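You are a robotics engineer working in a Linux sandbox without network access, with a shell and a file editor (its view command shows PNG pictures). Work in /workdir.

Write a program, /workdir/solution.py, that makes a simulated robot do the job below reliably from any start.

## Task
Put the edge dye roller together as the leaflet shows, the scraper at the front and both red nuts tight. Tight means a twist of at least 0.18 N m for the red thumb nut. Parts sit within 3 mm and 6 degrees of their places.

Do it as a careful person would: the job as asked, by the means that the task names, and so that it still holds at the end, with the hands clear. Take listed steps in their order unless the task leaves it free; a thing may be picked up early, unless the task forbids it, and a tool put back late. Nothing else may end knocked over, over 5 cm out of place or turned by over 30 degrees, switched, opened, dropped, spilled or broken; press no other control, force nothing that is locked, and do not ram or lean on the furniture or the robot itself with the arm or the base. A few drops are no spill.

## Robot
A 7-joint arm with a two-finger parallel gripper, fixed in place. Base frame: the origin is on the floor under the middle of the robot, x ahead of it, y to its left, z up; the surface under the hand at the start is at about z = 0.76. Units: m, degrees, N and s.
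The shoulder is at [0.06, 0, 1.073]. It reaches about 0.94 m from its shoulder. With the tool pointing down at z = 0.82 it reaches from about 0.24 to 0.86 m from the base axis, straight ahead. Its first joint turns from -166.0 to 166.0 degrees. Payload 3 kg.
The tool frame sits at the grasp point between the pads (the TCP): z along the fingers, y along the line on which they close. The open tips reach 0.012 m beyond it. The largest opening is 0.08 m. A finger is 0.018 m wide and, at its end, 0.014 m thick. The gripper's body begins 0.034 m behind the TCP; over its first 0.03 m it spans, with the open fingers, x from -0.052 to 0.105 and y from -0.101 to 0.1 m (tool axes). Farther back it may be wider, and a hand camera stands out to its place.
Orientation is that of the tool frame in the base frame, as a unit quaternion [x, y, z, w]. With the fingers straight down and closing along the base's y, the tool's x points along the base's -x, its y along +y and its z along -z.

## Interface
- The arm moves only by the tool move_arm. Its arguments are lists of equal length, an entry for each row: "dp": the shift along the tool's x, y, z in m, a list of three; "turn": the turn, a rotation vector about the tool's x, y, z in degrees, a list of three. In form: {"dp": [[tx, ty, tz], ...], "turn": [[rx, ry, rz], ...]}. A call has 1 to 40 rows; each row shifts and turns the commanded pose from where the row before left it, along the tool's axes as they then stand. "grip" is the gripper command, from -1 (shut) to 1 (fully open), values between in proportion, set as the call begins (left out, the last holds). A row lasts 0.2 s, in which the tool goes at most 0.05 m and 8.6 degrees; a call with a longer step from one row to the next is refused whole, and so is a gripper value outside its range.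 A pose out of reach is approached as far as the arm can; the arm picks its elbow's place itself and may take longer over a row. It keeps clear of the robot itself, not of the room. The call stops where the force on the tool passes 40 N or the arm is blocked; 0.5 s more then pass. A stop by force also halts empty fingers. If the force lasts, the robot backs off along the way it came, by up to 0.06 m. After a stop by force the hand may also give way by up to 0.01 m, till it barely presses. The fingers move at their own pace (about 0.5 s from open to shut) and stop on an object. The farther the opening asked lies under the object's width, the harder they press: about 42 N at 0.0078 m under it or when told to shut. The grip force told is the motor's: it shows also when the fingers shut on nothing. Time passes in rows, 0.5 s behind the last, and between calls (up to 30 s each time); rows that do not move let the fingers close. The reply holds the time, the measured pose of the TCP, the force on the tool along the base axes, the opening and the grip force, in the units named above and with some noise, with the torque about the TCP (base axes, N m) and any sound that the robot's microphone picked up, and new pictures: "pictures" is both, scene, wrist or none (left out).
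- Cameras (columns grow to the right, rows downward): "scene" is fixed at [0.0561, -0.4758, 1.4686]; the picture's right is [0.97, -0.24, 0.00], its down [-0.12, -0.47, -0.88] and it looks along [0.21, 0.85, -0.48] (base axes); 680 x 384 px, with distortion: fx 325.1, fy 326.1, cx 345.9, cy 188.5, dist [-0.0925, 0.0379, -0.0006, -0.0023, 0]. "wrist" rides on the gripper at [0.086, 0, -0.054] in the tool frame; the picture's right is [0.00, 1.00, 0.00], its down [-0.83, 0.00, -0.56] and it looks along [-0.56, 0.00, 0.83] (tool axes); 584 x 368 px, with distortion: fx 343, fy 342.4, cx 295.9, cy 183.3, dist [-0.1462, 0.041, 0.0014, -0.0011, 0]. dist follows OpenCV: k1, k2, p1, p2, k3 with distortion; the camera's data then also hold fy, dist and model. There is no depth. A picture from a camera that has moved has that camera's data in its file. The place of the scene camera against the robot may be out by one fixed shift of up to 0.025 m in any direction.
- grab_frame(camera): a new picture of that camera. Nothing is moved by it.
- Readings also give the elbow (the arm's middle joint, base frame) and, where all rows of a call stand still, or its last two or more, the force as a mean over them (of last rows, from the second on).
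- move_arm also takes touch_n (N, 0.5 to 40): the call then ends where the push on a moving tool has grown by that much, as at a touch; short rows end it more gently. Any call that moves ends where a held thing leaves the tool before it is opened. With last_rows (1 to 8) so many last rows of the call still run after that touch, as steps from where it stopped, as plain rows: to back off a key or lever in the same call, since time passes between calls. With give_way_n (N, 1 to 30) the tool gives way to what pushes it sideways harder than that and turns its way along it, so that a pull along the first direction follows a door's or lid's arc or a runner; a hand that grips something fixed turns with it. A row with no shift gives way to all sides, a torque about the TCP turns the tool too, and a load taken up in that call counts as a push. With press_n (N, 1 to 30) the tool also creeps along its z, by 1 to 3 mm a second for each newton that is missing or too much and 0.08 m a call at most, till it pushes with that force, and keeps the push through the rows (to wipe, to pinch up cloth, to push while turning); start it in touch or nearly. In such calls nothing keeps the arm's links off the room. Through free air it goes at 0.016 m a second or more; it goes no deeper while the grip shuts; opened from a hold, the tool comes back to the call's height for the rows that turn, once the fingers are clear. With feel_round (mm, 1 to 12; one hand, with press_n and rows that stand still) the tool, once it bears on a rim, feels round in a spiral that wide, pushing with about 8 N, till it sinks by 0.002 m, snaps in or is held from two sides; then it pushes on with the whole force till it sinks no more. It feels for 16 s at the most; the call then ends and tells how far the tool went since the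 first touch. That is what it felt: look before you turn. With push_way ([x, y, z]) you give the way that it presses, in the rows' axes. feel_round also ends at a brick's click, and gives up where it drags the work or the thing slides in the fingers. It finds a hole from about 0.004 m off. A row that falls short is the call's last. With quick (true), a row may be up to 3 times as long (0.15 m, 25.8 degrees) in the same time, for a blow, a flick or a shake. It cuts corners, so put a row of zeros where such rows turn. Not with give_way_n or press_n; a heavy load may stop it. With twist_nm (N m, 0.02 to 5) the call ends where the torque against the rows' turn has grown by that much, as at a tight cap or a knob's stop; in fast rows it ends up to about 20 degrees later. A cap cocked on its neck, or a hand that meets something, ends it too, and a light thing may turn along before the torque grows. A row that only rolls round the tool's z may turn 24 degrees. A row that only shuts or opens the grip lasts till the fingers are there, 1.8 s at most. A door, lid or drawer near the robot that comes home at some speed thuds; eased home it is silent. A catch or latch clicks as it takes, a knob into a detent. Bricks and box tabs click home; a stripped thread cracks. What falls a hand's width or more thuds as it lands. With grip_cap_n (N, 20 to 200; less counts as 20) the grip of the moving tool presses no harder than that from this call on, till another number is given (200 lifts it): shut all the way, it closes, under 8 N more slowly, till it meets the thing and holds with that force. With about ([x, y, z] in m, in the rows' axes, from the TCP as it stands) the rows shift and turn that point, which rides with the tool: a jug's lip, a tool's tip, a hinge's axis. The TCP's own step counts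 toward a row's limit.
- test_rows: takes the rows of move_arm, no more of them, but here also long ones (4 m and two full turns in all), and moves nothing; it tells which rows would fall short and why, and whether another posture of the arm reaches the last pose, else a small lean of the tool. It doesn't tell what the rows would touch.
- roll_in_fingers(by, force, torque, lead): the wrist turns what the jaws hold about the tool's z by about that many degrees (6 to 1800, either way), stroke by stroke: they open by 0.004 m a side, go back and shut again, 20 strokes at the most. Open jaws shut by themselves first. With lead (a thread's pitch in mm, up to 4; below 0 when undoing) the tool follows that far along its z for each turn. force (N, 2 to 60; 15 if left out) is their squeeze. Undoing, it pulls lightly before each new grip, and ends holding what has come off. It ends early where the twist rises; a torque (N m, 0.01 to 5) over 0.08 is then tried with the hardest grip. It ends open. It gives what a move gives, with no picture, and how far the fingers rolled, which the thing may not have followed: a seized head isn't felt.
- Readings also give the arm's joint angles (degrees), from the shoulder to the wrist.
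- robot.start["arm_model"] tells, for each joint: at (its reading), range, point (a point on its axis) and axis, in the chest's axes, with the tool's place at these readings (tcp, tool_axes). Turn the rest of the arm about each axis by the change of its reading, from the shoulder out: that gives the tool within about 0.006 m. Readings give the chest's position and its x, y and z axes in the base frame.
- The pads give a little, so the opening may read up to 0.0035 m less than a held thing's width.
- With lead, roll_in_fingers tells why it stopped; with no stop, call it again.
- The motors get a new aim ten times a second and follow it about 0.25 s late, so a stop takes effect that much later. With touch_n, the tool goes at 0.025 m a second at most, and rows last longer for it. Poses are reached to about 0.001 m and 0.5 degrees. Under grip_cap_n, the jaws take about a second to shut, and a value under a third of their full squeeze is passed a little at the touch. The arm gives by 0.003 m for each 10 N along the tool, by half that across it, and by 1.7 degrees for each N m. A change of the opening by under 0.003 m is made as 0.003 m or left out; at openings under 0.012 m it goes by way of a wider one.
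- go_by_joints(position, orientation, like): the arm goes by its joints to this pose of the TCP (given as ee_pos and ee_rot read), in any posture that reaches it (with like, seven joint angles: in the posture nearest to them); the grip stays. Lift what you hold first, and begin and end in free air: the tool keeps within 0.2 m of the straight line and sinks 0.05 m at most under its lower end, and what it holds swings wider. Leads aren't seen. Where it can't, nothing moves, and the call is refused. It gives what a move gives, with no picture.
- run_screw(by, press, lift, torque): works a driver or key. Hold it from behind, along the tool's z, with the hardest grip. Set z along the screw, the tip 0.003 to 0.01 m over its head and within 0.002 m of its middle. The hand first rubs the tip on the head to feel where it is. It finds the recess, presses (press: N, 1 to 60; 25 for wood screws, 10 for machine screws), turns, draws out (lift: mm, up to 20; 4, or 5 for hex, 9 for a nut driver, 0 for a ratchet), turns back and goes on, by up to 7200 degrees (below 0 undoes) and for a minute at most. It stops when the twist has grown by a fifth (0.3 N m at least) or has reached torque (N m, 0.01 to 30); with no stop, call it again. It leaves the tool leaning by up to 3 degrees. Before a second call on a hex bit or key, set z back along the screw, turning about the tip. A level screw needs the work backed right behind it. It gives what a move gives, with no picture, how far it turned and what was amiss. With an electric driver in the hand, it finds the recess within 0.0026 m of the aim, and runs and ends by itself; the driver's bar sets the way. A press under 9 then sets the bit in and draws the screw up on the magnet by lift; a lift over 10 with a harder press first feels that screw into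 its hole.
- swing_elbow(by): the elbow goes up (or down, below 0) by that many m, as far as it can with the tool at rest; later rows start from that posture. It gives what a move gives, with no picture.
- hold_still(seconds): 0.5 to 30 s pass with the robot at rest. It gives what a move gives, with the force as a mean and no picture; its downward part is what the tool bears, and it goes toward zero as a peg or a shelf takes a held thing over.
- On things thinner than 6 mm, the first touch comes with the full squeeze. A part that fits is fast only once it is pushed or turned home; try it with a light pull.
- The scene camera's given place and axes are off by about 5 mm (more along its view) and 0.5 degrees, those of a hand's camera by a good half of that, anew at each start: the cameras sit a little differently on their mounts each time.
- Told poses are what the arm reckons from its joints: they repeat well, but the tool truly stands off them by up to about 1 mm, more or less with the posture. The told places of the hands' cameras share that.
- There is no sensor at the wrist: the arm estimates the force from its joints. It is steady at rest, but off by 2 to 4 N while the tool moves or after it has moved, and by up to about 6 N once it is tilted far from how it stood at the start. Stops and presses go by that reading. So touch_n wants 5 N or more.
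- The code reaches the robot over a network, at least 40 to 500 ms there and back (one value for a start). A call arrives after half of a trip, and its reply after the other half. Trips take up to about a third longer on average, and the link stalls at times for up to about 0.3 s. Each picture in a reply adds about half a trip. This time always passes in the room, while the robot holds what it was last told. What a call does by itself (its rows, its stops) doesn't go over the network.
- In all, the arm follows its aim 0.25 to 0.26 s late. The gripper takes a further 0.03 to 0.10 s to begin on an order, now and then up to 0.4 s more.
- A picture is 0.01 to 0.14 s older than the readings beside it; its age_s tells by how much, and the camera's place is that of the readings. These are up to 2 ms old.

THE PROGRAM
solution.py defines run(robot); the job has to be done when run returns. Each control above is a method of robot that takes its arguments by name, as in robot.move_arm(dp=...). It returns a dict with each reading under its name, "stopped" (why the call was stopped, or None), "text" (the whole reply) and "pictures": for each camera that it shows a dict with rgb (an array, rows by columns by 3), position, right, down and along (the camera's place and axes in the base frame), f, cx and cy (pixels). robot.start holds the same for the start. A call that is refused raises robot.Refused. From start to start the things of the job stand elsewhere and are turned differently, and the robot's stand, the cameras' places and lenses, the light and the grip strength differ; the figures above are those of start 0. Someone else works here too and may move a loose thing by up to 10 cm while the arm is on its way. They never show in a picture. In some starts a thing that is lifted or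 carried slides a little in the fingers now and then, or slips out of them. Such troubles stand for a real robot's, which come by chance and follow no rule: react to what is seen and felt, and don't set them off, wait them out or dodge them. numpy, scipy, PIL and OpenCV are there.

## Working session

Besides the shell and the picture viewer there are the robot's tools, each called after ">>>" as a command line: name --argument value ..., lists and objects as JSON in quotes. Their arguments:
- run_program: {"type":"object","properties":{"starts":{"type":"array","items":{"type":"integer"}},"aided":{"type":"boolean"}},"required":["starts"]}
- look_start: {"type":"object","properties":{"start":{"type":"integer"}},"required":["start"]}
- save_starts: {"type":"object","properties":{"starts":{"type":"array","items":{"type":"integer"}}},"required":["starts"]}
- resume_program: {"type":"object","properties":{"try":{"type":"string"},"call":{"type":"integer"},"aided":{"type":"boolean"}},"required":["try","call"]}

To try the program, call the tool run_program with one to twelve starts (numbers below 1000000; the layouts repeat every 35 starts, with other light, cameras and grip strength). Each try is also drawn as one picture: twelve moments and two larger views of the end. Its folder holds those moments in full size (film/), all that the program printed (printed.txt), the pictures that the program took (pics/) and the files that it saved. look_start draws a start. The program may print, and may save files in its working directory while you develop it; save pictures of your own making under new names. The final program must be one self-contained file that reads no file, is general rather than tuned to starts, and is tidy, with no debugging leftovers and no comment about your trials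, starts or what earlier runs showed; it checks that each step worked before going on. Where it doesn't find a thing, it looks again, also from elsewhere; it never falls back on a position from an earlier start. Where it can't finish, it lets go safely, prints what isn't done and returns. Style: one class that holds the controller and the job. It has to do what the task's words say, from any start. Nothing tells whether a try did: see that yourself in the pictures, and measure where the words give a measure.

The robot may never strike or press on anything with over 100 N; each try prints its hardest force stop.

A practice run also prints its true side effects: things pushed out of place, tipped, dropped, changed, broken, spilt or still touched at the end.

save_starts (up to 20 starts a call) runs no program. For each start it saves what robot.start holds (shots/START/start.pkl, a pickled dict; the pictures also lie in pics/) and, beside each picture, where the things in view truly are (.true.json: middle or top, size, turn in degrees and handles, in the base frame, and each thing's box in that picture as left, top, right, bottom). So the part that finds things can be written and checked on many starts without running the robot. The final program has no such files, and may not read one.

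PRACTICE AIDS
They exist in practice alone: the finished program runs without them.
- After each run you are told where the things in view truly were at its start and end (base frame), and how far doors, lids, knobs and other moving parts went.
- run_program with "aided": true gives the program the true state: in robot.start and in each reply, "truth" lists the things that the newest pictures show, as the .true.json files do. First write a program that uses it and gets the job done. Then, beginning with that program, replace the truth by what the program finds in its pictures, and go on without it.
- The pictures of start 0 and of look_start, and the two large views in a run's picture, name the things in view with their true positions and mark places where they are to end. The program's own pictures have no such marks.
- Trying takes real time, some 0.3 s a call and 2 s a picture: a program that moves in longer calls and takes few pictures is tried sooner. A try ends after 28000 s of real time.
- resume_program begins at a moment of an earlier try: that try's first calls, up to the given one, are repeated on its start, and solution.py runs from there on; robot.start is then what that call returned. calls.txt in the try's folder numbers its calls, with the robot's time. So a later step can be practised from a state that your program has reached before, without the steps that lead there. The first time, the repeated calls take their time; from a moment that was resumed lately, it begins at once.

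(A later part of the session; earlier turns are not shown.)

```bash
cd /workdir && sed -n 850,1290p solution.py
```

```text
    def read(self, reply):
        self.reply = reply
        self.tool = shift(*1000 * np.array(reply["ee_pos"]))
        self.tool[:3, :3] = Rotation.from_quat(reply["ee_rot"]).as_matrix()
        self.width = 1000 * reply["gripper_width"]
        self.force = np.array(reply["wrist_force"])
        return reply["stopped"]

    def posture(self, tool):
        """Spare reach in mm, the last joint's angle, and how far the wrist's joints are from their limits."""
        down = tool[..., :3, 2]
        link = flange = tool[..., :3, 3] - self.hand_length * down - self.shoulder
        for _ in range(4):
            out = unit(link - dot(link, down)[..., None] * down)
            wrist = flange - self.wrist_offset * out
            span = np.linalg.norm(wrist, axis=-1)
            cosine = (self.forearm ** 2 + span ** 2 - self.upper_arm ** 2) / (2 * self.forearm * span)
            dip = np.arccos(np.minimum(1, cosine))[..., None] + np.radians(self.forearm_dip)
            side = unit(np.cross(Z, wrist))
            link = unit(np.cos(dip) * wrist + np.sin(dip) * np.cross(side, wrist))
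        low, high = self.roll_range
        middle = (low + high) / 2
        roll = middle + wrap(np.degrees(np.arctan2(dot(out, tool[..., :3, 1]), -dot(out, tool[..., :3, 0]))) - middle)
        pitch, swivel = angle_between(link, down), angle_between(np.cross(out, down), side)
        free = np.min([roll - low, high - roll, pitch - 5, 170 - pitch, 135 - swivel, (span - 300) / 3], 0)
        return self.upper_arm + self.forearm - span, roll, free

    def reaches(self, tool, spare=2.5, free=10):
        posture = self.posture(tool)
        return (posture[0] >= spare) & (posture[2] >= free)

    def drawn_in(self, tool):
        """The pose, brought as much nearer as the arm's length asks."""
        return shift(*1.1 * min(0, self.posture(tool)[0] - 2) * unit((tool[:3, 3] - self.shoulder) * (1, 1, 0))) @ tool

    def glide(self, start, end, step=45.0, may_spin=True):
        """Poses along a straight line, rolling the way round that the last joint allows, or else the shortest way."""
        tilt = swing(start, end[:3, 2])
        twist = turn_of(inverse(spin(tilt, 1) @ start) @ end)[2]
        if may_spin:
            bearings = [np.degrees(np.arctan2(*(pose[:3, 3] - self.shoulder)[1::-1])) for pose in (start, end)]
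            expected = self.posture(end)[1] - self.posture(start)[1] - wrap(bearings[1] - bearings[0])
            twist += 360 * round((expected - twist) / 360)
        way = end[:3, 3] - start[:3, 3]
        count = int(np.ceil(max(np.linalg.norm(way) / step, np.hypot(np.linalg.norm(tilt), twist) / 8.2, 1)))
        return [nudged(start, t * np.r_[way, tilt]) @ spin(Z, t * twist) for t in np.arange(1, count + 1) / count]

    def follow(self, poses, **options):
        """Run the tool through the poses; tell why it stopped, if it did."""
        before = self.tool
        for first in range(0, len(poses), 40):
            steps = []
            for pose in poses[first:first + 40]:
                steps.append(inverse(before) @ pose)
                before = pose
            stopped = self.read(self.robot.move_arm(dp=[(s[:3, 3] / 1000).tolist() for s in steps],
                                                    turn=[turn_of(s).tolist() for s in steps], **options))
            if self.held and not self.grips(self.held.grasp):
                raise Mishap(f"the {self.held.kind.name} slipped out of the fingers")
            if stopped:
                return stopped
        return None

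    def go(self, target, step=45.0, **options):
        return self.follow(self.glide(self.tool, target, step, may_spin=False), **options)

    def settle(self, target, within=0.3, tries=5):
        """Work the tool through its joints' dead band onto the target."""
        for _ in range(tries):
            error = offset(self.tool, target)
            if np.linalg.norm(error[:3]) < within and np.linalg.norm(error[3:]) < 1.2 * within:
                break
            self.follow([nudged(self.tool, 0.7 * error), nudged(self.tool, 0.7 * error)])

    def set_fingers(self, width, **options):
        width = min(width, 80)
        for _ in range(2):
            self.follow([self.tool], grip=float(width / 40 - 1), **options)
            if width <= 0 or abs(self.width - width) < 3.5:
                break

    def grips(self, grasp):
        return max(grasp.width - 4.5, 0.7) < self.width < grasp.width + 2.5

    def others(self, part):
        return [self.base] + [other for other in self.parts if other is not part]

    def loose(self, but=None):
        return [part for part in self.parts if part.seat is None and part is not but]

    def obstacles(self, *but):
        return [body for body in self.fixtures + self.others(None) if all(body is not other for other in but)]

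    def room_along(self, poses, width, *but, enough=16.0):
        """The least clearance of the hand, and of what it holds, over the poses."""
        points = hand_skin(width)
        if self.held:
            points = np.vstack([points, place(self.held.in_hand, self.held.form.skin)])
        bodies = self.obstacles(self.held, *but)
        for pose in poses:
            enough = clearance(place(pose, points), bodies, enough)
        return enough

    def route(self, target):
        """A clear way to the target: over the top, if need be with the hand upright or by way of the board's front."""
        if self.board is None:
            return self.glide(self.tool, target)
        room = self.room_along([target], self.width)
        needed = self.room_along([self.tool], self.width, enough=room) - 2
        free = min(9, self.posture(self.tool)[2], self.posture(target)[2]) - 2
        for detour, height in product(range(3 * (room > 0)), (60, 85, 110, 140, 170, 200) if self.held else (140, 180)):
            level = self.board[2, 3] + height
            up, over = (self.drawn_in(raised(pose, max(0, level - pose[2, 3]))) for pose in (self.tool, target))
            front = self.on_board(0, -90, height)
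            turning = [nudged(pose, np.r_[(detour - 1) * (front - pose[:3, 3]), swing(pose, -Z)])
                       for pose in (up, over) if detour]
            poses = [self.tool]
            for stop in (up, *turning, over, target):
                if np.linalg.norm(offset(poses[-1], stop)) > 0.05 or stop is target:
                    poses += self.glide(poses[-1], stop, 20.0 if self.held else 35.0)
            if self.reaches(np.array(poses[1:]), -1, free).all() and self.room_along(poses, self.width) >= needed:
                return poses[1:]
        return None

    def travel(self, target, poses=None):
        poses = poses or self.route(target)
        if poses is None:
            raise Mishap("no clear way for the hand")
        stopped = self.follow(poses)
        if stopped or np.linalg.norm(offset(self.tool, target)) > 8:
            raise Mishap(f"the hand did not get there ({stopped})")

    # ------------------------------------------------------------ looking

    def snap(self):
        """A picture from the hand's camera, taken at rest."""
        self.follow([self.tool], pictures="wrist")
        view = make_view(self.reply["pictures"]["wrist"])
        self.camera_samples += 1
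        self.camera_on_tool = nudged(self.camera_on_tool,
                                     offset(self.camera_on_tool, inverse(self.tool) @ view.told) / self.camera_samples)
        view.pose = view.told @ self.mount
        view.tool = view.told @ inverse(self.camera_on_tool)
        view.hand = [fingers_at(view.tool, self.width)]
        view.wood = USUAL_WOOD if self.board is None else wood_colour(view, self.board)
        return view

    def look_at(self, target, span, toward=-Z, along=None):
        """A picture of the target from about that far and that direction, its long side along a given line."""
        outward = unit((target - self.shoulder) * (1, 1, 0))
        roll_now = self.posture(self.tool)[1]
        options = []
        for farther, lean, roll in product((0, 70, 140), (0, 10, 20, 30, 45), range(0, 360, 15)):
            axis = unit(unit(toward) + np.tan(np.radians(lean)) * outward)
            camera = shift(*target - (span + farther) * axis)
            right = unit(np.cross(axis, outward))
            camera[:3, :3] = np.c_[right, np.cross(axis, right), axis]
            camera = camera @ spin(Z, roll)
            tool = camera @ inverse(self.camera_on_tool)
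            spare, roll_then, free = self.posture(tool)
            if spare > 10 and free > 18:
                askew = 0 if along is None else 90 - abs(90 - angle_between(camera[:3, 0], along))
                sideways = abs(tool[2, 1]) * 15
                options.append((farther + lean + 0.6 * angle_between(tool[:3, 2], -Z) + 0.5 * askew + sideways
                                + 0.03 * abs(roll_then - roll_now), tool))
        for _, tool in sorted(options, key=lambda option: option[0]):
            poses = (self.board is None or self.room_along([tool], self.width) >= 15) and self.route(tool)
            if poses:
                self.travel(tool, poses)
                return self.snap()
        raise Mishap("no place to look from")

    def on_board(self, x, y, z):
        return place(self.board, (x, y, z))

    def set_board(self, pose):
        self.board = pose
        self.fixtures = [Record(form=form, pose=pose) for form in (HOLDERS, ROOM)]
        self.fixtures.append(self.leaflet or Record(form=LEAFLET_SIDE, pose=pose))

    def set_leaflet(self, pose):
        self.leaflet = self.fixtures[-1] = Record(form=LEAFLET, pose=pose)

    def set_base(self, pose):
        """Take a new measure of the base's place, for the seated parts too."""
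        self.base = Record(form=BASE, pose=levelled(pose))
        for part in self.parts:
            if part.seat is not None:
                part.pose = self.base.pose @ part.seat

    def find_base(self):
        """Find the base in the first pictures, or else by looking round, and measure it."""
        views = [make_view(picture) for picture in self.robot.start["pictures"].values()]
        for heading in (30, -10, 70, -50, 110, -90, None):
            for view in views:
                view.wood = USUAL_WOOD
            score, rough = max((rough_base(view, BENCH_HEIGHT) for view in views), key=lambda found: found[0])
            if score > 0.3 and self.measure_base(rough):
                return
            if heading is not None:
                self.go(shift(0, 0, max(0, 1120 - self.tool[2, 3])) @ self.tool)
                self.travel(spin(Z, heading) @ shift(500, 0, 1120) @ spin(Y, 174))
                views = [self.snap(), make_view(self.robot.grab_frame(camera="scene")["pictures"]["scene"])]
        raise Mishap("the base was not found")

    def measure_base(self, rough):
        """Fit the base, and with it the camera's true place on the hand, in pictures from several sides."""
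        view = self.look_at(rough[:3, 3], 420, -Z + 0.3 * rough[:3, 1], rough[:3, 0])
        score, rough = rough_base(view, BENCH_HEIGHT)
        if score < 0.3:
            return False
        view.wood = wood_colour(view, rough)
        spots = np.array(list(product(np.arange(-27.0, 28, 3), repeat=2)))
        starts = [(pose, 0) for pose in lying_guesses(BASE_KIND, *resting(BASE), [view], rough, spots)
                  if pose[:3, 1] @ rough[:3, 1] > 0.8]
        if not starts:
            return False
        self.set_base(best_fit(BASE, starts, (6, 6, 4, 0.2, 0.2, 4), [view], [])[1])
        self.set_board(self.base.pose)
        views = [view] + [self.look_at(self.on_board(0, 0, 30), 230, self.board[:3, :3] @ toward)
                          for toward in ((0, 0.8, -1), (0.6, 0.2, -1), (0, 0, -1), (-0.6, 0.2, -1))]
        for reaches in ((12, 8, 5), (4, 3, 2, 2)):
            belief = prior(levelled(self.base.pose), (6, 6, 4, 0.02, 0.02, 3))
            self.mount = fit([(self.base, belief)], views, (), reaches, self.mount)
        self.set_board(levelled(self.base.pose))
        share = edge_share(self.base, views[1:])[0]
        if share < 0.4:
            self.board, self.mount = None, np.eye(4)
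        return self.board is not None

    def assembly(self):
        """The base and all that sits on it, as one shape."""
        seated = [part for part in self.parts if part.seat is not None]
        return joined([BASE] + [part.form for part in seated],
                      [np.zeros(3)] + [place(part.seat, part.form.middle) - part.form.middle for part in seated])

    def track_base(self, view):
        """Follow the small shifts of the base; tell whether the picture shows it."""
        starts = [(self.base.pose @ shift(x, y), 0.03 * any((x, y))) for x, y in product((0, -2.5, 2.5), repeat=2)]
        share, pose = best_fit(self.assembly(), starts, (1.5, 1.5, 0.7, 0.1, 0.1, 0.5), [view], self.loose(),
                               reaches=(4, 3, 2, 2))
        if share > 0.35:
            self.set_base(pose)
        return share > 0.35

    def check_base(self):
        """Make sure of the base's place. If it has been pushed away, look for it, and whether the board went along."""
        axes, before = self.board[:3, :3], self.base.pose
        if self.track_base(self.look_at(place(before, 30 * Z), 260, axes @ (0, 0.2, -1))):
            if np.linalg.norm(offset(before, self.base.pose)) < 3:
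                return
        views = [self.look_at(self.on_board(x, -20, 0), 330, axes @ (0, 0.15, -1), axes[:, 0]) for x in (-70, 70)]
        poses = [self.base.pose] + [pose for pose in lying_guesses(BASE_KIND, *resting(BASE), views, self.board, SPOTS)
                                    if pose[:3, 1] @ axes[:, 1] > 0.5]
        for step in (8, 4, 0):
            share, pose = best_fit(self.assembly(), [(pose, 0) for pose in poses], (6, 6, 1, 0.1, 0.1, 4), views, [])
            poses = [pose @ shift(x, y) for x, y in product((0, -step, step), repeat=2)]
        if share > 0.35:
            self.set_base(pose)
            starts = [(self.board, 0), (self.base.pose @ inverse(before) @ self.board, 0)]
            board = levelled(best_fit(BOARD_FORM, starts, (2, 2, 0.1, 0.1, 0.1, 1), views, self.others(None))[1])
            for part in self.loose():
                part.pose = board @ inverse(self.board) @ part.pose
            self.set_board(board)

    # ------------------------------------------------------------ finding the parts

    def candidates(self, kind, views, spots, thorough):
        """Groups of poses in which the pictures may show a part of this kind, the likeliest first."""
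        others = self.others(None)
        if thorough:
            seats = [raised(self.base.pose @ seat, height) for seat in kind.seats
                     for height in np.arange(0, max(22, kind.lead), 7)]
            groups = [seats + tumbled_guesses(kind, views, self.board, spots, others)]
            sigmas, reaches = (5, 5, 5, 10, 10, 10), (8, 5, 3, 2, 2)
        else:
            groups = (lying_guesses(kind, *rest, views, self.board, spots) for rest in kind.rests)
            sigmas, reaches = (4, 4, 2, 2, 2, 4), (5, 3, 2)
        for poses in groups:
            poses = [best_fit(kind.form, [(pose, 0)], sigmas, views, others, reaches=reaches)[1] for pose in poses]
            yield best_first(Record(kind=kind, form=kind.form, pose=pose, seat=None,
                                    quality=quality(kind, pose, views, others)) for pose in poses)

    def is_free(self, body):
        """Whether this part's place is on the bench, and nothing else that is known takes it up."""
        return (place(inverse(self.board) @ body.pose, body.form.middle)[1] > BENCH_FRONT + 10
                and clearance(place(body.pose, body.form.core), self.obstacles(body)) > -1.5)

    def fits_in(self, body):
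        return self.missing(body.kind) and self.is_free(body)

    def missing(self, kind):
        return len(kind.seats) - sum(part.kind is kind for part in self.parts)

    def pick_out(self, kinds, views, spots, thorough=False):
        """Add those of the missing parts that the pictures show; doubtful ones get a closer look."""
        doubtful, passable = [], []
        for kind in filter(self.missing, kinds):
            for group in self.candidates(kind, views, spots, thorough):
                for body in filter(self.fits_in, group):
                    if body.quality > SURE and not thorough:
                        self.parts.append(body)
                    elif body.quality > 0.5 * SURE and not any(
                            other.kind is kind and is_close(kind.form, other.pose, body.pose) for other in doubtful):
                        doubtful.append(body)
                if not self.missing(kind):
                    break
        for body in filter(self.fits_in, best_first(doubtful)[:5]):
            if self.inspect(body):
                (self.parts if body.quality > SURE else passable).append(body)
        for body in filter(self.fits_in, best_first(passable)):
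            self.parts.append(body)

    def survey(self, *kinds):
        """Look the board over, from other places if need be, till all parts of these kinds are known."""
        axes = self.board[:3, :3]
        for y, pitch, span in ((-15, 0.15, 310), (-80, -0.1, 260), (20, 0.6, 260)):
            if any(map(self.missing, kinds)):
                views = [self.look_at(self.on_board(x, y, 0), span, axes @ (lean, pitch, -1), axes[:, 0])
                         for x, lean in ((-270, 0.1), (-150, -0.2), (40, 0), (210, 0))]
                score, leaflet = find_leaflet(views[-1], self.board)
                if score > SURE:
                    self.set_leaflet(leaflet)
                self.pick_out(KINDS, views, SPOTS)
                self.pick_out(kinds, views, SPOTS, thorough=True)

    def inspect(self, part):
        """Measure a loose part from near by and from two sides, which way round too; tell whether it is there."""
        middle = place(part.pose, part.form.middle)
        outward = unit((middle - self.shoulder) * (1, 1, 0))
        views = [self.look_at(middle, 190, -Z + 0.25 * outward + 0.3 * side * np.cross(Z, outward)) for side in SIDES]
        starts = [(part.pose, 0)] + [(part.pose @ spin_about(part.form.middle, axis, 180), handicap)
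                                     for axis, handicap in ((Z, 0.01), (X, 0.04), (Y, 0.04))]
        pose = best_fit(part.form, starts, (4, 4, 3, 5, 5, 5), views, self.others(part))[1]
        pose = best_fit(part.form, [(pose, 0)], (3, 3, 3, 4, 4, 4), views, self.others(part), reaches=(4, 3, 2, 2))[1]
        if part.kind.round_about is not None:
            axis = part.kind.round_about
            pose = pose @ spin(axis, np.degrees(np.arctan2(-pose[2, 1], pose[2, :3] @ np.cross(axis, Y))))
        part.quality = quality(part.kind, pose, views, self.others(part))
        if part.quality > LIKELY:
            part.pose = pose
        return part.quality > LIKELY

    def seek(self, part):
        """Look for a lost part round the place where it was last."""
        last = place(inverse(self.board) @ part.pose, part.form.middle) * (1, 1, 0)
        axes, near = self.board[:3, :3], SPOTS[np.linalg.norm(SPOTS - last[:2], axis=1) < 160]
        views = [self.look_at(self.on_board(*last), 300, axes @ (*lean, -1), axes[:, 0])
                 for lean in ((-0.4, 0.1), (0, 0.45), (0.4, 0.1))]
        self.pick_out([part.kind], views, near)
        self.pick_out([part.kind], views, near, thorough=True)

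    # ------------------------------------------------------------ planning

    def strain(self, kind, poses, tools, lift):
        """A cost for the lean of each grasp at each pose of a part, endless where out of reach; and the hand's roll."""
        leans = np.degrees(np.arccos(np.clip(-poses[:, 2, :3] @ tools[:, :3, 2].T, -1, 1)))
        floors = np.minimum(place_all(poses, kind.form.skin)[..., 2].min(1), self.board[2, 3]) + 0.3
        p, t = np.nonzero(leans < 56)
        hands = poses[p] @ tools[t]
        good = place_all(hands, HAND_CORNERS)[..., 2].min(1) > floors[p]
        for above, back in ((0, APPROACH), (lift, 0), (0, 0)):
            good[good] = self.reaches(raised(hands[good], above) @ shift(0, 0, -back))
        costs, rolls, pairs = np.full(leans.shape, np.inf), np.zeros(leans.shape), (p[good], t[good])
        spare, rolls[pairs], _ = self.posture(hands[good])
        costs[pairs] = (leans[pairs] / 15) ** 2 + np.maximum(0, leans[pairs] / 3 - spare)
        return costs, rolls

    def best_grasp(self, part, pose, goals, further=0.0, final=False):
        """The easiest way to take the part at this pose and set it on one of the goals, each with its further cost."""
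        kind = part.kind
        lead, short = final * kind.lead, final * kind.slides_home
        (costs,), (roll,) = self.strain(kind, pose[None], kind.tools, 50)
        for tool in self.shunned:
            costs += 12 * np.exp(-np.square(np.linalg.norm((pose @ kind.tools - tool)[:, :3, :3], axis=(1, 2)) / 0.5))
        usable = np.flatnonzero(np.isfinite(costs))
        table = []
        for some in np.array_split(np.reshape(goals, (-1, 4, 4)), len(goals) // 100 + 1):
            more, roll_there = self.strain(kind, self.base.pose @ some, kind.tools[usable], lead + 16)
            table.append((kind.costs + costs)[usable] + more + 0.01 * abs(roll_there - roll[usable]))
        table = np.vstack(table) + np.reshape(further, (-1, 1))
        best, least, ways_in, patience = None, np.inf, {}, 2000
        for g, k in zip(*np.unravel_index(np.argsort(table, axis=None), table.shape)):
            cost, grasp = table[g, k], kind.grasps[usable[k]]
            if cost >= least or not patience:
                break
            if k not in ways_in:
                ways_in[k] = self.way_in(part, pose, grasp)
            room, opening = ways_in[k]
            if cost + tightness(room) < least:
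                patience -= 1
                put = raised(self.base.pose @ goals[g] @ grasp.tool, short)
                cost += tightness(room) + tightness(self.room_along(
                    [put, raised(put, lead), put @ shift(0, 0, -20)], min(80, grasp.width + RELEASE), part, enough=8))
                if cost < least:
                    least = cost
                    best = Record(cost=cost, grasp=grasp, goal=goals[g], opening=opening,
                                  lead=lead, short=short, final=final)
        return best

    def way_in(self, part, pose, grasp):
        """The room that the fingers have on their way round the part at this pose, and the opening that gives most."""
        itself = Record(form=part.form, pose=np.eye(4))
        best = (0, 0)
        tools = np.array([grasp.tool @ shift(0, 0, -back) for back in (0, 15, APPROACH)])
        if self.room_along([pose @ grasp.tool], grasp.width, part, enough=0) < 0:
            return best
        for slack in (18, 12, 7):
            width = min(80, max(13, grasp.width + slack))
            if (width - grasp.width) / 2 > best[0]:
                room = clearance(place_all(tools[:2], hand_skin(width)).reshape(-1, 3), [itself], 8)
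                if room > max(1.5, best[0]):
                    best = max(best, (self.room_along(pose @ tools, width, part, enough=room), width))
        return best

    def can_grip(self, part):
        """Whether the fingers can get round a part at all, as it lies."""
        usable = np.flatnonzero(np.isfinite(self.strain(part.kind, part.pose[None], part.kind.tools, 50)[0]))
        return any(self.way_in(part, part.pose, part.kind.grasps[k])[0] > 1.5 for k in usable)

    def parking(self, part, rests):
        """Poses in the base's frame in which a part can be set down in these ways on free parts of the board."""
        radius = part.form.radius
        grid = product(np.arange(-260.0, 261, 10), np.arange(radius - 130, 70 - radius, 10), [8])
        spots = place(self.board, list(grid))
        bodies = self.others(part) + self.fixtures[:1]
        room = np.min([distance(body.form.solids, place(inverse(body.pose), spots)) for body in bodies], 0) - radius
        merit = np.minimum(room, 45) - 0.06 * np.linalg.norm(spots - self.shoulder, axis=1)
        poses = []
        for _ in range(4):
            spot = spots[merit.argmax()]
            merit[np.linalg.norm(spots - spot, axis=1) < 80] = -np.inf
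            poses += [shift(*spot - 8 * Z) @ spin(Z, yaw) @ rest
                      for rest, period in rests for yaw in range(0, period, 30)]
        return self.vacant(part, poses, bodies)

    def vacant(self, part, poses, bodies):
        """Those of the part's poses to which it can come down clear of the bodies, in the base's frame."""
        goals = [inverse(self.base.pose) @ pose for pose in poses]
        return [goal for goal in goals if clearance(self.way_home(part, goal), bodies) > 8]
```

```bash
cd /workdir && sed -n 1290,1741p solution.py
```

```text
        return [goal for goal in goals if clearance(self.way_home(part, goal), bodies) > 8]

    def way_home(self, part, goal):
        """Points on a part as it comes down to its goal."""
        return np.vstack([place(raised(self.base.pose @ goal, height), part.form.skin) for height in range(0, 61, 15)])

    def next_move(self, part, goals):
        """A move that takes the part to its seat, or else to a parking place from which fewer moves lead there."""
        best, further, kind, twins = None, 0.0, part.kind, part.kind.twins
        if clearance(self.way_home(part, goals[0]), self.loose(part)) < 1 or not self.can_grip(part):
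            return None
        supports = [self.board @ pose for pose in kind.perches] + [self.base.pose @ pose for pose in kind.props]
        untried = self.parking(part, kind.parks) + self.vacant(part, supports, self.loose(part))
        for moves in (1, 2, 3):
            plan = self.best_grasp(part, part.pose, goals, further, moves == 1)
            best = plan if plan and (best is None or plan.cost < best.cost) else best
            if moves == 3 or best and best.cost < 45 * moves:
                break
            onward = [self.best_grasp(part, self.base.pose @ pose, goals, further, moves == 1) for pose in untried]
            goals = [pose @ twin for pose, plan in zip(untried, onward) if plan for twin in twins]
            further = np.repeat([plan.cost for plan in onward if plan], len(twins))
            untried = [pose for pose, plan in zip(untried, onward) if not plan]
        return best

    # ------------------------------------------------------------ taking and putting

    def take(self, part, plan):
        """Grip the part as planned and lift it clear."""
        grasp, name = plan.grasp, part.kind.name
        self.shunned.append(part.pose @ grasp.tool)
        self.set_fingers(plan.opening)
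        self.travel(part.pose @ grasp.tool @ shift(0, 0, -APPROACH))
        views, others = [self.snap()], self.others(part)
        share, pose = best_fit(part.form, [(part.pose, 0)], (2, 2, 0.7, 0.7, 0.7, 2), views, others)
        if edge_share(part, views, others)[1] < 25:
            pose = part.pose
        elif share < LIKELY and quality(part.kind, pose, views, others) < CHANCE:
            raise Mishap(f"the {name} is not where it was")
        part.pose, part.origin, target = pose, pose, pose @ grasp.tool
        self.settle(target @ shift(0, 0, -APPROACH), 0.8)
        thin = place(pose, part.form.skin)[:, 2].max() - place(target, TIP_CORNERS)[:, 2].min() < 5
        bottom = raised(target, -3 * thin)
        touched = self.go(target @ shift(0, 0, -8), 4, touch_n=8) or self.go(bottom, 2, touch_n=7)
        if np.linalg.norm(offset(self.tool, target)[:3]) > 4.5:
            raise Mishap(f"the fingers met something at the {name}")
        if touched or thin:
            self.follow([raised(self.tool, 0.4 + (0 if touched else max(0, (self.tool - bottom)[2, 3])))] * 2)
        else:
            self.settle(target, 0.5, 3)
        self.set_fingers(0)
        if not self.grips(grasp):
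            raise Mishap(f"the {name} was not gripped")
        self.held, part.in_hand, part.grasp = part, inverse(self.tool) @ part.pose, grasp
        self.lift()

    def lift(self):
        """Raise the held part clear of the others; if it sticks, leave it where it is."""
        start, part = self.tool, self.held
        lifts = [raised(start, height) for height in (30, 45, 60, 75)]
        if self.go(next((tool for tool in lifts if self.room_along([tool], self.width) > 3), lifts[0]), 6, touch_n=12):
            self.go(start, 4, touch_n=20)
            self.let_go()
            if part.form is ROLLER:
                self.pry(part)
            raise Mishap(f"the {part.kind.name} sticks")

    def pry(self, roller):
        """If the roller's thick shaft is wedged in a notch of its cradle, ease it out by swinging the other end up."""
        cradle = self.board @ CRADLE
        x, y, z = (inverse(cradle) @ roller.pose)[:3, 3]
        if 5 < abs(x) < 36 and np.hypot(y, z) < 10 and self.inspect(roller):
            pose = inverse(cradle) @ roller.pose
            side, (x, y, z), along = np.sign(x), pose[:3, 3] - Z, pose[:3, 0] / pose[0, 0]
            notch, end = ((x, y, z) + step * along for step in (42 * side - x, -side * min(45, abs(x) + 24)))
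            turn = max((half @ spin(Y, 180) for half in HALF_TURN), key=lambda turn: self.posture(cradle @ turn)[2])
            arc = [cradle @ shift(*place(spin_about(notch, side * Y, angle), end)) @ turn
                   for angle in np.arange(0, 76, 0.25)]
            self.set_fingers(20)
            self.travel(raised(arc[0], 30))
            self.settle(raised(arc[0], 30))
            if not self.go(arc[0], 3, touch_n=8):
                self.settle(arc[0], 0.5, 3)
                self.set_fingers(0)
                if not self.follow(arc[1:]):
                    self.follow(arc[:180:-8], touch_n=10)
            self.let_go()

    def sight(self, plan):
        """Measure the held part and the base in one picture: the tool's pose that sets the part on its goal.

        In free air the part may have slid down or tipped in the fingers; among the others, only been pushed up."""
        part, view = self.held, self.snap()
        middle = place(part.in_hand, part.form.middle)
        gravity = -Z @ view.tool[:3, :3] * (1, 0, 1)
        in_air = (view.tool @ part.in_hand - self.base.pose @ plan.goal)[2, 3] > plan.lead + 1
        if in_air:
            moves = product((0, 6, 12), (0, -5, 5), (0, -10, 10))
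            sigmas, reaches = (3, 1.5, 3, 1, 4, 1), (8, 5, 3, 2, 2)
        else:
            moves = product((0, -4, -8), [0], [0])
            sigmas, reaches = (0.4, 0.4, 1, 0.5, 1, 0.5), (4, 3, 2, 2)
        starts = [(view.tool @ shift(*slide * gravity + ahead * X) @ spin_about(middle, Y, tip) @ part.in_hand,
                   0.06 * any((slide, ahead, tip)) + 0.002 * abs(tip)) for slide, ahead, tip in moves]
        share, part.pose = best_fit(part.form, starts, sigmas, [view], self.others(part), view.tool, reaches)
        if share > CHANCE:
            part.in_hand = inverse(view.tool) @ part.pose
        elif in_air:
            raise Mishap(f"the {part.kind.name} does not lie in the fingers as it should")
        part.pose = view.tool @ part.in_hand
        if plan.final and not self.track_base(view) and in_air:
            raise Mishap("the base is not where it was")
        return self.base.pose @ plan.goal @ inverse(part.pose) @ self.tool

    def put(self, plan):
        """Bring the held part over its goal, line it up by sight and lower it till it sits."""
        part, lead = self.held, plan.lead
        self.travel(raised(self.base.pose @ plan.goal @ inverse(part.in_hand), lead + 22))
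        for _ in range(3):
            target = self.sight(plan)
            if not self.reaches(target, 0.5, 2) or self.room_along([raised(target, lead + 8)], self.width) < 0:
                break
            if self.go(raised(target, lead + 16), 4):
                break
            self.settle(raised(target, lead + 15), 0.6)
            for height in (lead + 9, lead + 3, *np.arange(lead - 14, 10, -24), -1.5) if plan.final else (9, -1.5):
                target = self.sight(plan)
                if self.go(raised(target, height), 2, touch_n=7):
                    break
            for may_feel in (plan.final, plan.final, False):
                if (self.tool - target)[2, 3] < 2 + plan.short:
                    return
                if may_feel:
                    self.follow([self.tool] * 2, press_n=7, feel_round=3, push_way=(-Z @ self.tool[:3, :3]).tolist())
                    target = self.sight(plan)
            self.go(raised(self.tool, lead + 20 - (self.tool - target)[2, 3]), 6)
        raise Mishap(f"the {part.kind.name} does not go into its place")

    def let_go(self):
        """Open the fingers and draw them back."""
        part, self.held = self.held, None
        if part:
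            part.pose = self.tool @ part.in_hand
        self.set_fingers(max(13, (part.grasp.width if part else self.width) + RELEASE), grip_cap_n=200)
        self.go(self.tool @ shift(0, 0, -APPROACH), 8)

    def put_aside(self):
        """Set the held part down, in the grip that it has, on a free part of the board or where it came from."""
        part, options = self.held, []
        goals = [goal @ twin for goal in self.parking(part, part.kind.parks) for twin in part.kind.twins]
        for goal in goals + [inverse(self.base.pose) @ part.origin]:
            tool = self.base.pose @ goal @ inverse(part.in_hand)
            cost = self.strain(part.kind, self.base.pose @ goal[None], inverse(part.in_hand)[None], 30)[0].item()
            if np.isfinite(cost) and self.room_along([raised(tool, 10)], self.width + RELEASE) > 1:
                upright = max((goal @ twin)[2, 2] for twin in part.kind.twins)
                roll = abs(self.posture(tool)[1] - self.posture(self.tool)[1])
                options.append((cost - 10 * upright + 0.01 * roll, tool))
        if not options:
            raise Mishap(f"no place to set the {part.kind.name} down")
        tool = min(options, key=lambda option: option[0])[1]
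        self.travel(raised(tool, 30))
        self.go(raised(tool, -8), 2, touch_n=7)

    def sits(self, part, goal, views, ratio=0.8):
        """Whether the pictures show the part at its goal, and by this ratio as well as anywhere near by."""
        pose, others = self.base.pose @ goal, self.others(part)
        sigmas = (0.5, 0.5, 0.3, 0.7, 0.7, 0.7)
        there, fitted = best_fit(part.form, [(pose, 0)], sigmas, views, others, reaches=(4, 2, 2))
        starts = [(raised(pose, height), 0) for height in (0, 4, 8)]
        near, part.pose = best_fit(part.form, starts, (2, 2, 3, 4, 4, 3), views, others)
        return there > max(0.35, ratio * near) and is_close(part.form, pose, fitted)

    # ------------------------------------------------------------ tightening

    def nut_stroke(self, nut):
        """Where a long tightening stroke begins, with as little lean as will reach, and how many degrees it spans."""
        axis = self.base.pose @ shift(*nut.seat[:2, 3])
        for lean in (0, 4, -4, 8, -8, 14, -14, 22, -22, 30, -30):
            first = shift(0, 0, 95 + abs(lean) / 8) @ spin(Y, 180 + lean)
            holds = [spin(Z, -angle) @ first for angle in range(0, 360, 6)]
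            good = 2 * [self.reaches(axis @ hold, free=15) and self.reaches(raised(axis @ hold, 25))
                        and self.room_along([axis @ hold], NUT_OPENING, nut) > 1.5 for hold in holds]
            for count in (31, 25, 20, 15, 10):
                starts = [hold for k, hold in enumerate(holds) if all(good[k:k + count])]
                if starts:
                    start = min(starts, key=lambda hold: abs(self.posture(axis @ hold)[1] + 3 * count + 45))
                    return start, 6 * (count - 1)
        raise Mishap("a nut is out of reach")

    def measure_nut(self, nut):
        """Look at a nut on its stud: the axis to turn it about, and the nut's height above the floor.

        The axis is set a little toward the base's first place, so that the strokes do not walk the loose base away."""
        view = self.snap()
        self.track_base(view)
        starts = [(raised(nut.pose, step), 0) for step in (0, -2, 2)]
        share, pose = best_fit(NUT, starts, (0.7, 0.7, 2, 0.3, 0.3, 0.3), [view], self.others(nut), reaches=(6, 4, 2))
        x, y, z = (inverse(self.base.pose) @ pose)[:3, 3]
        if share < 0.3:
            raise Mishap("a nut is not on its stud")
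        nut.seat = shift(*nut.seat[:2, 3], z)
        way_back = place(self.board, (x, y, 0)) - place(self.base.pose, (x, y, 0))
        return shift(*np.clip(way_back[:2], -0.8, 0.8)) @ self.base.pose @ shift(x, y), pose[2, 3]

    def turn_nut(self, axis, hold, span, twist):
        """One stroke in a fresh grip, up to a twist; tell how far it went."""
        self.settle(axis @ hold, 0.4, 3)
        self.set_fingers(0, grip_cap_n=NUT_GRIP)
        if abs(self.width - 27) > 4:
            raise Mishap("a nut was not gripped")
        start = self.tool
        self.follow([axis @ shift(0, 0, -PITCH * angle / 360) @ spin(Z, -angle) @ hold
                     for angle in np.linspace(0, span, span // 8 + 2)[1:]], twist_nm=twist)
        turned = (20 - offset(start, self.tool)[5]) % 360 - 20
        self.set_fingers(NUT_OPENING, grip_cap_n=200)
        self.follow(self.glide(self.tool, axis @ hold))
        return turned

    def tighten(self, nut):
        """Turn a nut down till the fingers slip on it and it withstands the test twist.

        The grip is capped so that the fingers slip at about twice the twist asked for."""
        hold, span = self.nut_stroke(nut)
        self.set_fingers(NUT_OPENING)
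        self.travel(raised(self.base.pose @ shift(*nut.seat[:2, 3]) @ hold, 25))
        if self.go(self.measure_nut(nut)[0] @ hold, 4, touch_n=8):
            raise Mishap("the fingers met something at a nut")
        turned, heights = 0, []
        for _ in range(4500 // span):
            axis, height = self.measure_nut(nut)
            earlier = [then for angle, then in heights if angle < turned - 280]
            heights.append((turned, height))
            if earlier and earlier[-1] - height < 0.3 and nut.seat[2, 3] < PLATE_TOP + 2:
                if self.turn_nut(axis, hold, 54, TWIST) < 45:
                    self.go(raised(self.tool, 25), 8)
                    return
            turned += max(self.turn_nut(axis, hold, span, 3 * TWIST), span / 2)
        raise Mishap("a nut does not come tight")

    # ------------------------------------------------------------ the job

    def open_seats(self):
        """The seats that are still empty, in the leaflet's order."""
        taken = [(part.kind.name, round(part.seat[0, 3])) for part in self.parts if part.seat is not None]
        return [(kind, seat) for kind in KINDS for seat in kind.seats if (kind.name, round(seat[0, 3])) not in taken]

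    def choose(self, kind, goals):
        """The loose part of this kind that is on or beside its seat, or else the easiest to take."""
        self.survey(kind)
        loose = [part for part in self.loose() if part.kind is kind]
        if not loose:
            raise Mishap(f"the {kind.name} was not found")
        plans = [len(loose) > 1 and self.best_grasp(part, part.pose, goals, final=True) for part in loose]
        gaps = [np.linalg.norm((part.pose - self.base.pose @ goals[0])[:2, 3]) for part in loose]
        ranks = [(gap > 25, gap > 100, plan.cost if plan else np.inf) for gap, plan in zip(gaps, plans)]
        return loose[ranks.index(min(ranks))]

    def make_room(self, part, goals):
        """A loose part that keeps the hand from its work on this one, and the plan that takes it out of the way."""
        points = np.vstack([place(part.pose, part.form.skin), self.way_home(part, goals[0]),
                            *[place(self.board @ perch, part.form.skin) for perch in part.kind.perches[:1]]])
        near = sorted(self.loose(part), key=lambda other: clearance(points, [other], 90))
        near, everything = [other for other in near if clearance(points, [other], 90) < 90], self.parts
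        for count, other in enumerate(near, 1):
            self.parts = [body for body in everything if all(body is not gone for gone in near[:count])]
            helps, self.parts = self.next_move(part, goals), everything
            if helps and self.inspect(other):
                away = [goal @ twin for goal in self.parking(other, other.kind.parks[:1]) for twin in other.kind.twins
                        if clearance(points, [Record(form=other.form, pose=self.base.pose @ goal)], 60) >= 60]
                plan = self.best_grasp(other, other.pose, away)
                if plan:
                    return other, plan
        return None

    def topple(self, part):
        """The plan that tips a part over, when it lies in a way from which the hand cannot right it."""
        turn = shift(*-part.pose[:3, 3]) @ part.pose
        tipped = [resting(part.form, turn @ spin(axis, 72 * side)) for axis in (X, Y) for side in SIDES]
        plan = self.best_grasp(part, part.pose, self.parking(part, tipped))
        return plan and (part, plan)

    def stroke_for(self, part, way):
        """Where the shut hand, as upright as may be, begins and ends a push that slides a part by this vector."""
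        middle, ahead = place(part.pose, part.form.middle), unit(way)
        points, across = place(part.pose, part.form.skin) - middle, np.cross(Z, ahead)
        heading = np.degrees(np.arctan2(*(middle - self.shoulder)[1::-1]))
        backs = np.arange(90.0, 0, -1.5)
        for lean, aside, roll in product(range(0, 46, 9), (0, -0.35, 0.35), range(0, 360, 15)):
            turn = spin(Z, heading) @ spin(Y, 180 - lean) @ spin(Z, roll)
            height = points[:, 2].min() + 1 - place(turn, hand_skin(0))[:, 2].min()
            tool = shift(*middle + height * Z + aside * (points @ across).max() * across) @ turn
            if not self.reaches(tool):
                continue
            low = place(tool, hand_skin(0))
            low = low[low[:, 2] < middle[2] + points[:, 2].max() + 3]
            track = place(inverse(part.pose), (low - backs[:, None, None] * ahead).reshape(-1, 3))
            gaps = distance(part.form.solids, track).reshape(len(backs), -1).min(1)
            near, into = (backs[np.argmax(gaps < gap)] for gap in (4.5, -1))
            start, meet = (shift(*-back * ahead) @ tool for back in (near, into))
            down = [raised(start, up) for up in (40, 20, 0)]
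            along = [shift(*share * way) @ meet for share in (0, 0.5, 1)]
            if (gaps.min() < -1.5 and near - into < 8 and self.reaches(np.array(down + along)).all()
                    and min(self.room_along(down, 0), self.room_along(along, 0, part)) > 1.5):
                return start, along[-1]
        return None

    def plan_shove(self, part, goals):
        """A push that brings a part nearer and out into the open, if possible to where it can be taken up."""
        points, pose, options = place(part.pose, part.form.skin), part.pose, []
        tight = min(1.5, clearance(points, self.obstacles(part))) - 1
        for angle, length in product(range(0, 360, 15), (30, 55)):
            way = length * (self.board @ spin(Z, angle))[:3, 0]
            spots = place(inverse(self.board), place(pose, part.form.middle) + np.outer((0, 1), way))
            overhang = (abs(spots - BOARD[:3]) - BOARD[3:6])[:, :2].max(1)
            swept = np.vstack([points + share * way for share in (0.25, 0.5, 0.75, 1)])
            if overhang[1] < max(-12, overhang[0] + 3) and clearance(swept, self.obstacles(part)) > tight:
                room = clearance(points + way, self.others(part) + self.fixtures[:1], 40)
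                room += 0.4 * clearance(points + way, self.fixtures[-1:], 110)
                options.append((0.3 * way @ unit(pose[:3, 3] - self.shoulder) - room, way))
        pushes = ((self.stroke_for(part, way), way) for _, way in sorted(options, key=lambda option: option[0]))
        others = []
        for stroke, way in islice((push for push in pushes if push[0]), 6):
            part.pose = shift(*way) @ pose
            helps, part.pose = self.next_move(part, goals), pose
            if helps:
                return *stroke, way
            others.append((*stroke, way))
        if not others:
            raise Mishap(f"there is no way to grip the {part.kind.name}")
        return others[0]

    def shove(self, part, goals):
        """Slide a part on which the hand can get no grip to a better place, with the shut fingers."""
        start, end, way = self.plan_shove(part, goals)
        self.set_fingers(0)
        self.travel(raised(start, 40))
        self.settle(raised(start, 40), 0.8)
        if not self.go(start, 3, touch_n=8):
            self.settle(start, 0.5, 3)
            if not self.go(end, 3, touch_n=9):
                part.pose = shift(*way) @ part.pose
            self.go(shift(*-6 * unit(way)) @ self.tool, 3, touch_n=9)
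        self.go(raised(self.tool, 40), 8)

    def seat_of(self, part, goals):
        """The goal at which a part stands, if any; a nut may have gone some way down its thread."""
        for goal in goals:
            height = (inverse(self.base.pose) @ part.pose - goal)[2, 3]
            goal = raised(goal, np.clip(height, -THREAD * (part.kind is THUMB_NUT), 0))
            if is_close(part.form, self.base.pose @ goal, part.pose):
                return goal
        return None

    def move(self, part, plan):
        """Take a part and set it down as planned; on its seat, make sure that it sits."""
        self.at_work = part
        self.take(part, plan)
        self.put(plan)
        self.let_go()
        part.pose = self.base.pose @ plan.goal
        if plan.final:
            view = self.snap()
            if not (self.track_base(view) and self.sits(part, plan.goal, [view])):
                raise Mishap(f"the {part.kind.name} does not sit")
            part.seat = plan.goal

    def install(self, kind, seat):
        """Make the next move that brings a part of this kind to its seat; once there, a nut is tightened."""
        goals = [seat @ twin for twin in kind.twins]
        part = self.at_work = self.choose(kind, goals)
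        if not self.inspect(part):
            raise Mishap(f"the {kind.name} is not where it was")
        part.seat = self.seat_of(part, goals)
        if part.seat is None:
            plan = self.next_move(part, goals)
            move = (plan and (part, plan)) or self.make_room(part, goals) or self.topple(part)
            if move:
                self.move(*move)
            else:
                self.shove(part, goals)
        if part.seat is not None:
            self.shunned = []
            if kind is THUMB_NUT:
                self.tighten(part)

    def back_off(self):
        """Set down what is still held, and let go."""
        if self.held and self.grips(self.held.grasp):
            try:
                self.lift()
                self.put_aside()
            except Mishap:
                if self.held and self.grips(self.held.grasp):
                    self.go(raised(self.tool, self.board[2, 3] - self.tool[2, 3]), 4, touch_n=7)
        self.let_go()

    def recover(self):
        """After a mishap, find the base and the part at work again, and see whether the rest still sits."""
        self.back_off()
        part, self.at_work = self.at_work, None
        if part:
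            self.parts, part.seat = self.others(part)[1:], None
            self.check_base()
            if self.inspect(part):
                self.parts.append(part)
            else:
                self.seek(part)
            if not self.missing(part.kind):
                for other in self.misfits():
                    other.seat = None

    def misfits(self):
        """Look the work over from three sides: the parts that do not sit where they were put."""
        views = [self.look_at(place(self.base.pose, 45 * Z), 250, self.board[:3, :3] @ toward)
                 for toward in ((0.6, 0.4, -1), (0, 0.9, -1), (-0.6, 0.4, -1))]
        self.track_base(views[1])
        return [part for part in self.parts if part.seat is not None and not self.sits(part, part.seat, views, 0.7)]

    def assemble(self):
        """Fill the seats one by one, with a number of goes at each, and try the first nut once more at the end."""
        goes, trouble = Counter(), None
        while goes[len(self.open_seats())] < 12:
            goes[len(self.open_seats())] += 1
            try:
                if trouble:
                    self.recover()
                    trouble = None
                if not self.open_seats():
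                    self.at_work = next(part for part in self.parts if part.kind is THUMB_NUT and part.seat[0, 3] < 0)
                    return self.tighten(self.at_work)
                self.install(*self.open_seats()[0])
                self.at_work = None
            except (Mishap, self.robot.Refused) as mishap:
                trouble = mishap
        raise trouble or Mishap("a part does not get to its place")

    def run(self):
        try:
            self.find_base()
            self.survey(*KINDS)
            self.assemble()
            names = ", ".join(part.kind.name for part in self.misfits())
            print(f"Assembled, but not seen in place: {names}." if names else "The dye roller is assembled.")
        except (Mishap, self.robot.Refused) as mishap:
            left = ", ".join(kind.name for kind, _ in self.open_seats()) or "the nuts' last twist and check"
            print(f"Stopped, because {mishap}. Not done: {left}.")
            with suppress(Mishap, self.robot.Refused):
                self.back_off()
                self.go(raised(self.tool, 40))


def run(robot):
    DyeRollerJob(robot).run()
```

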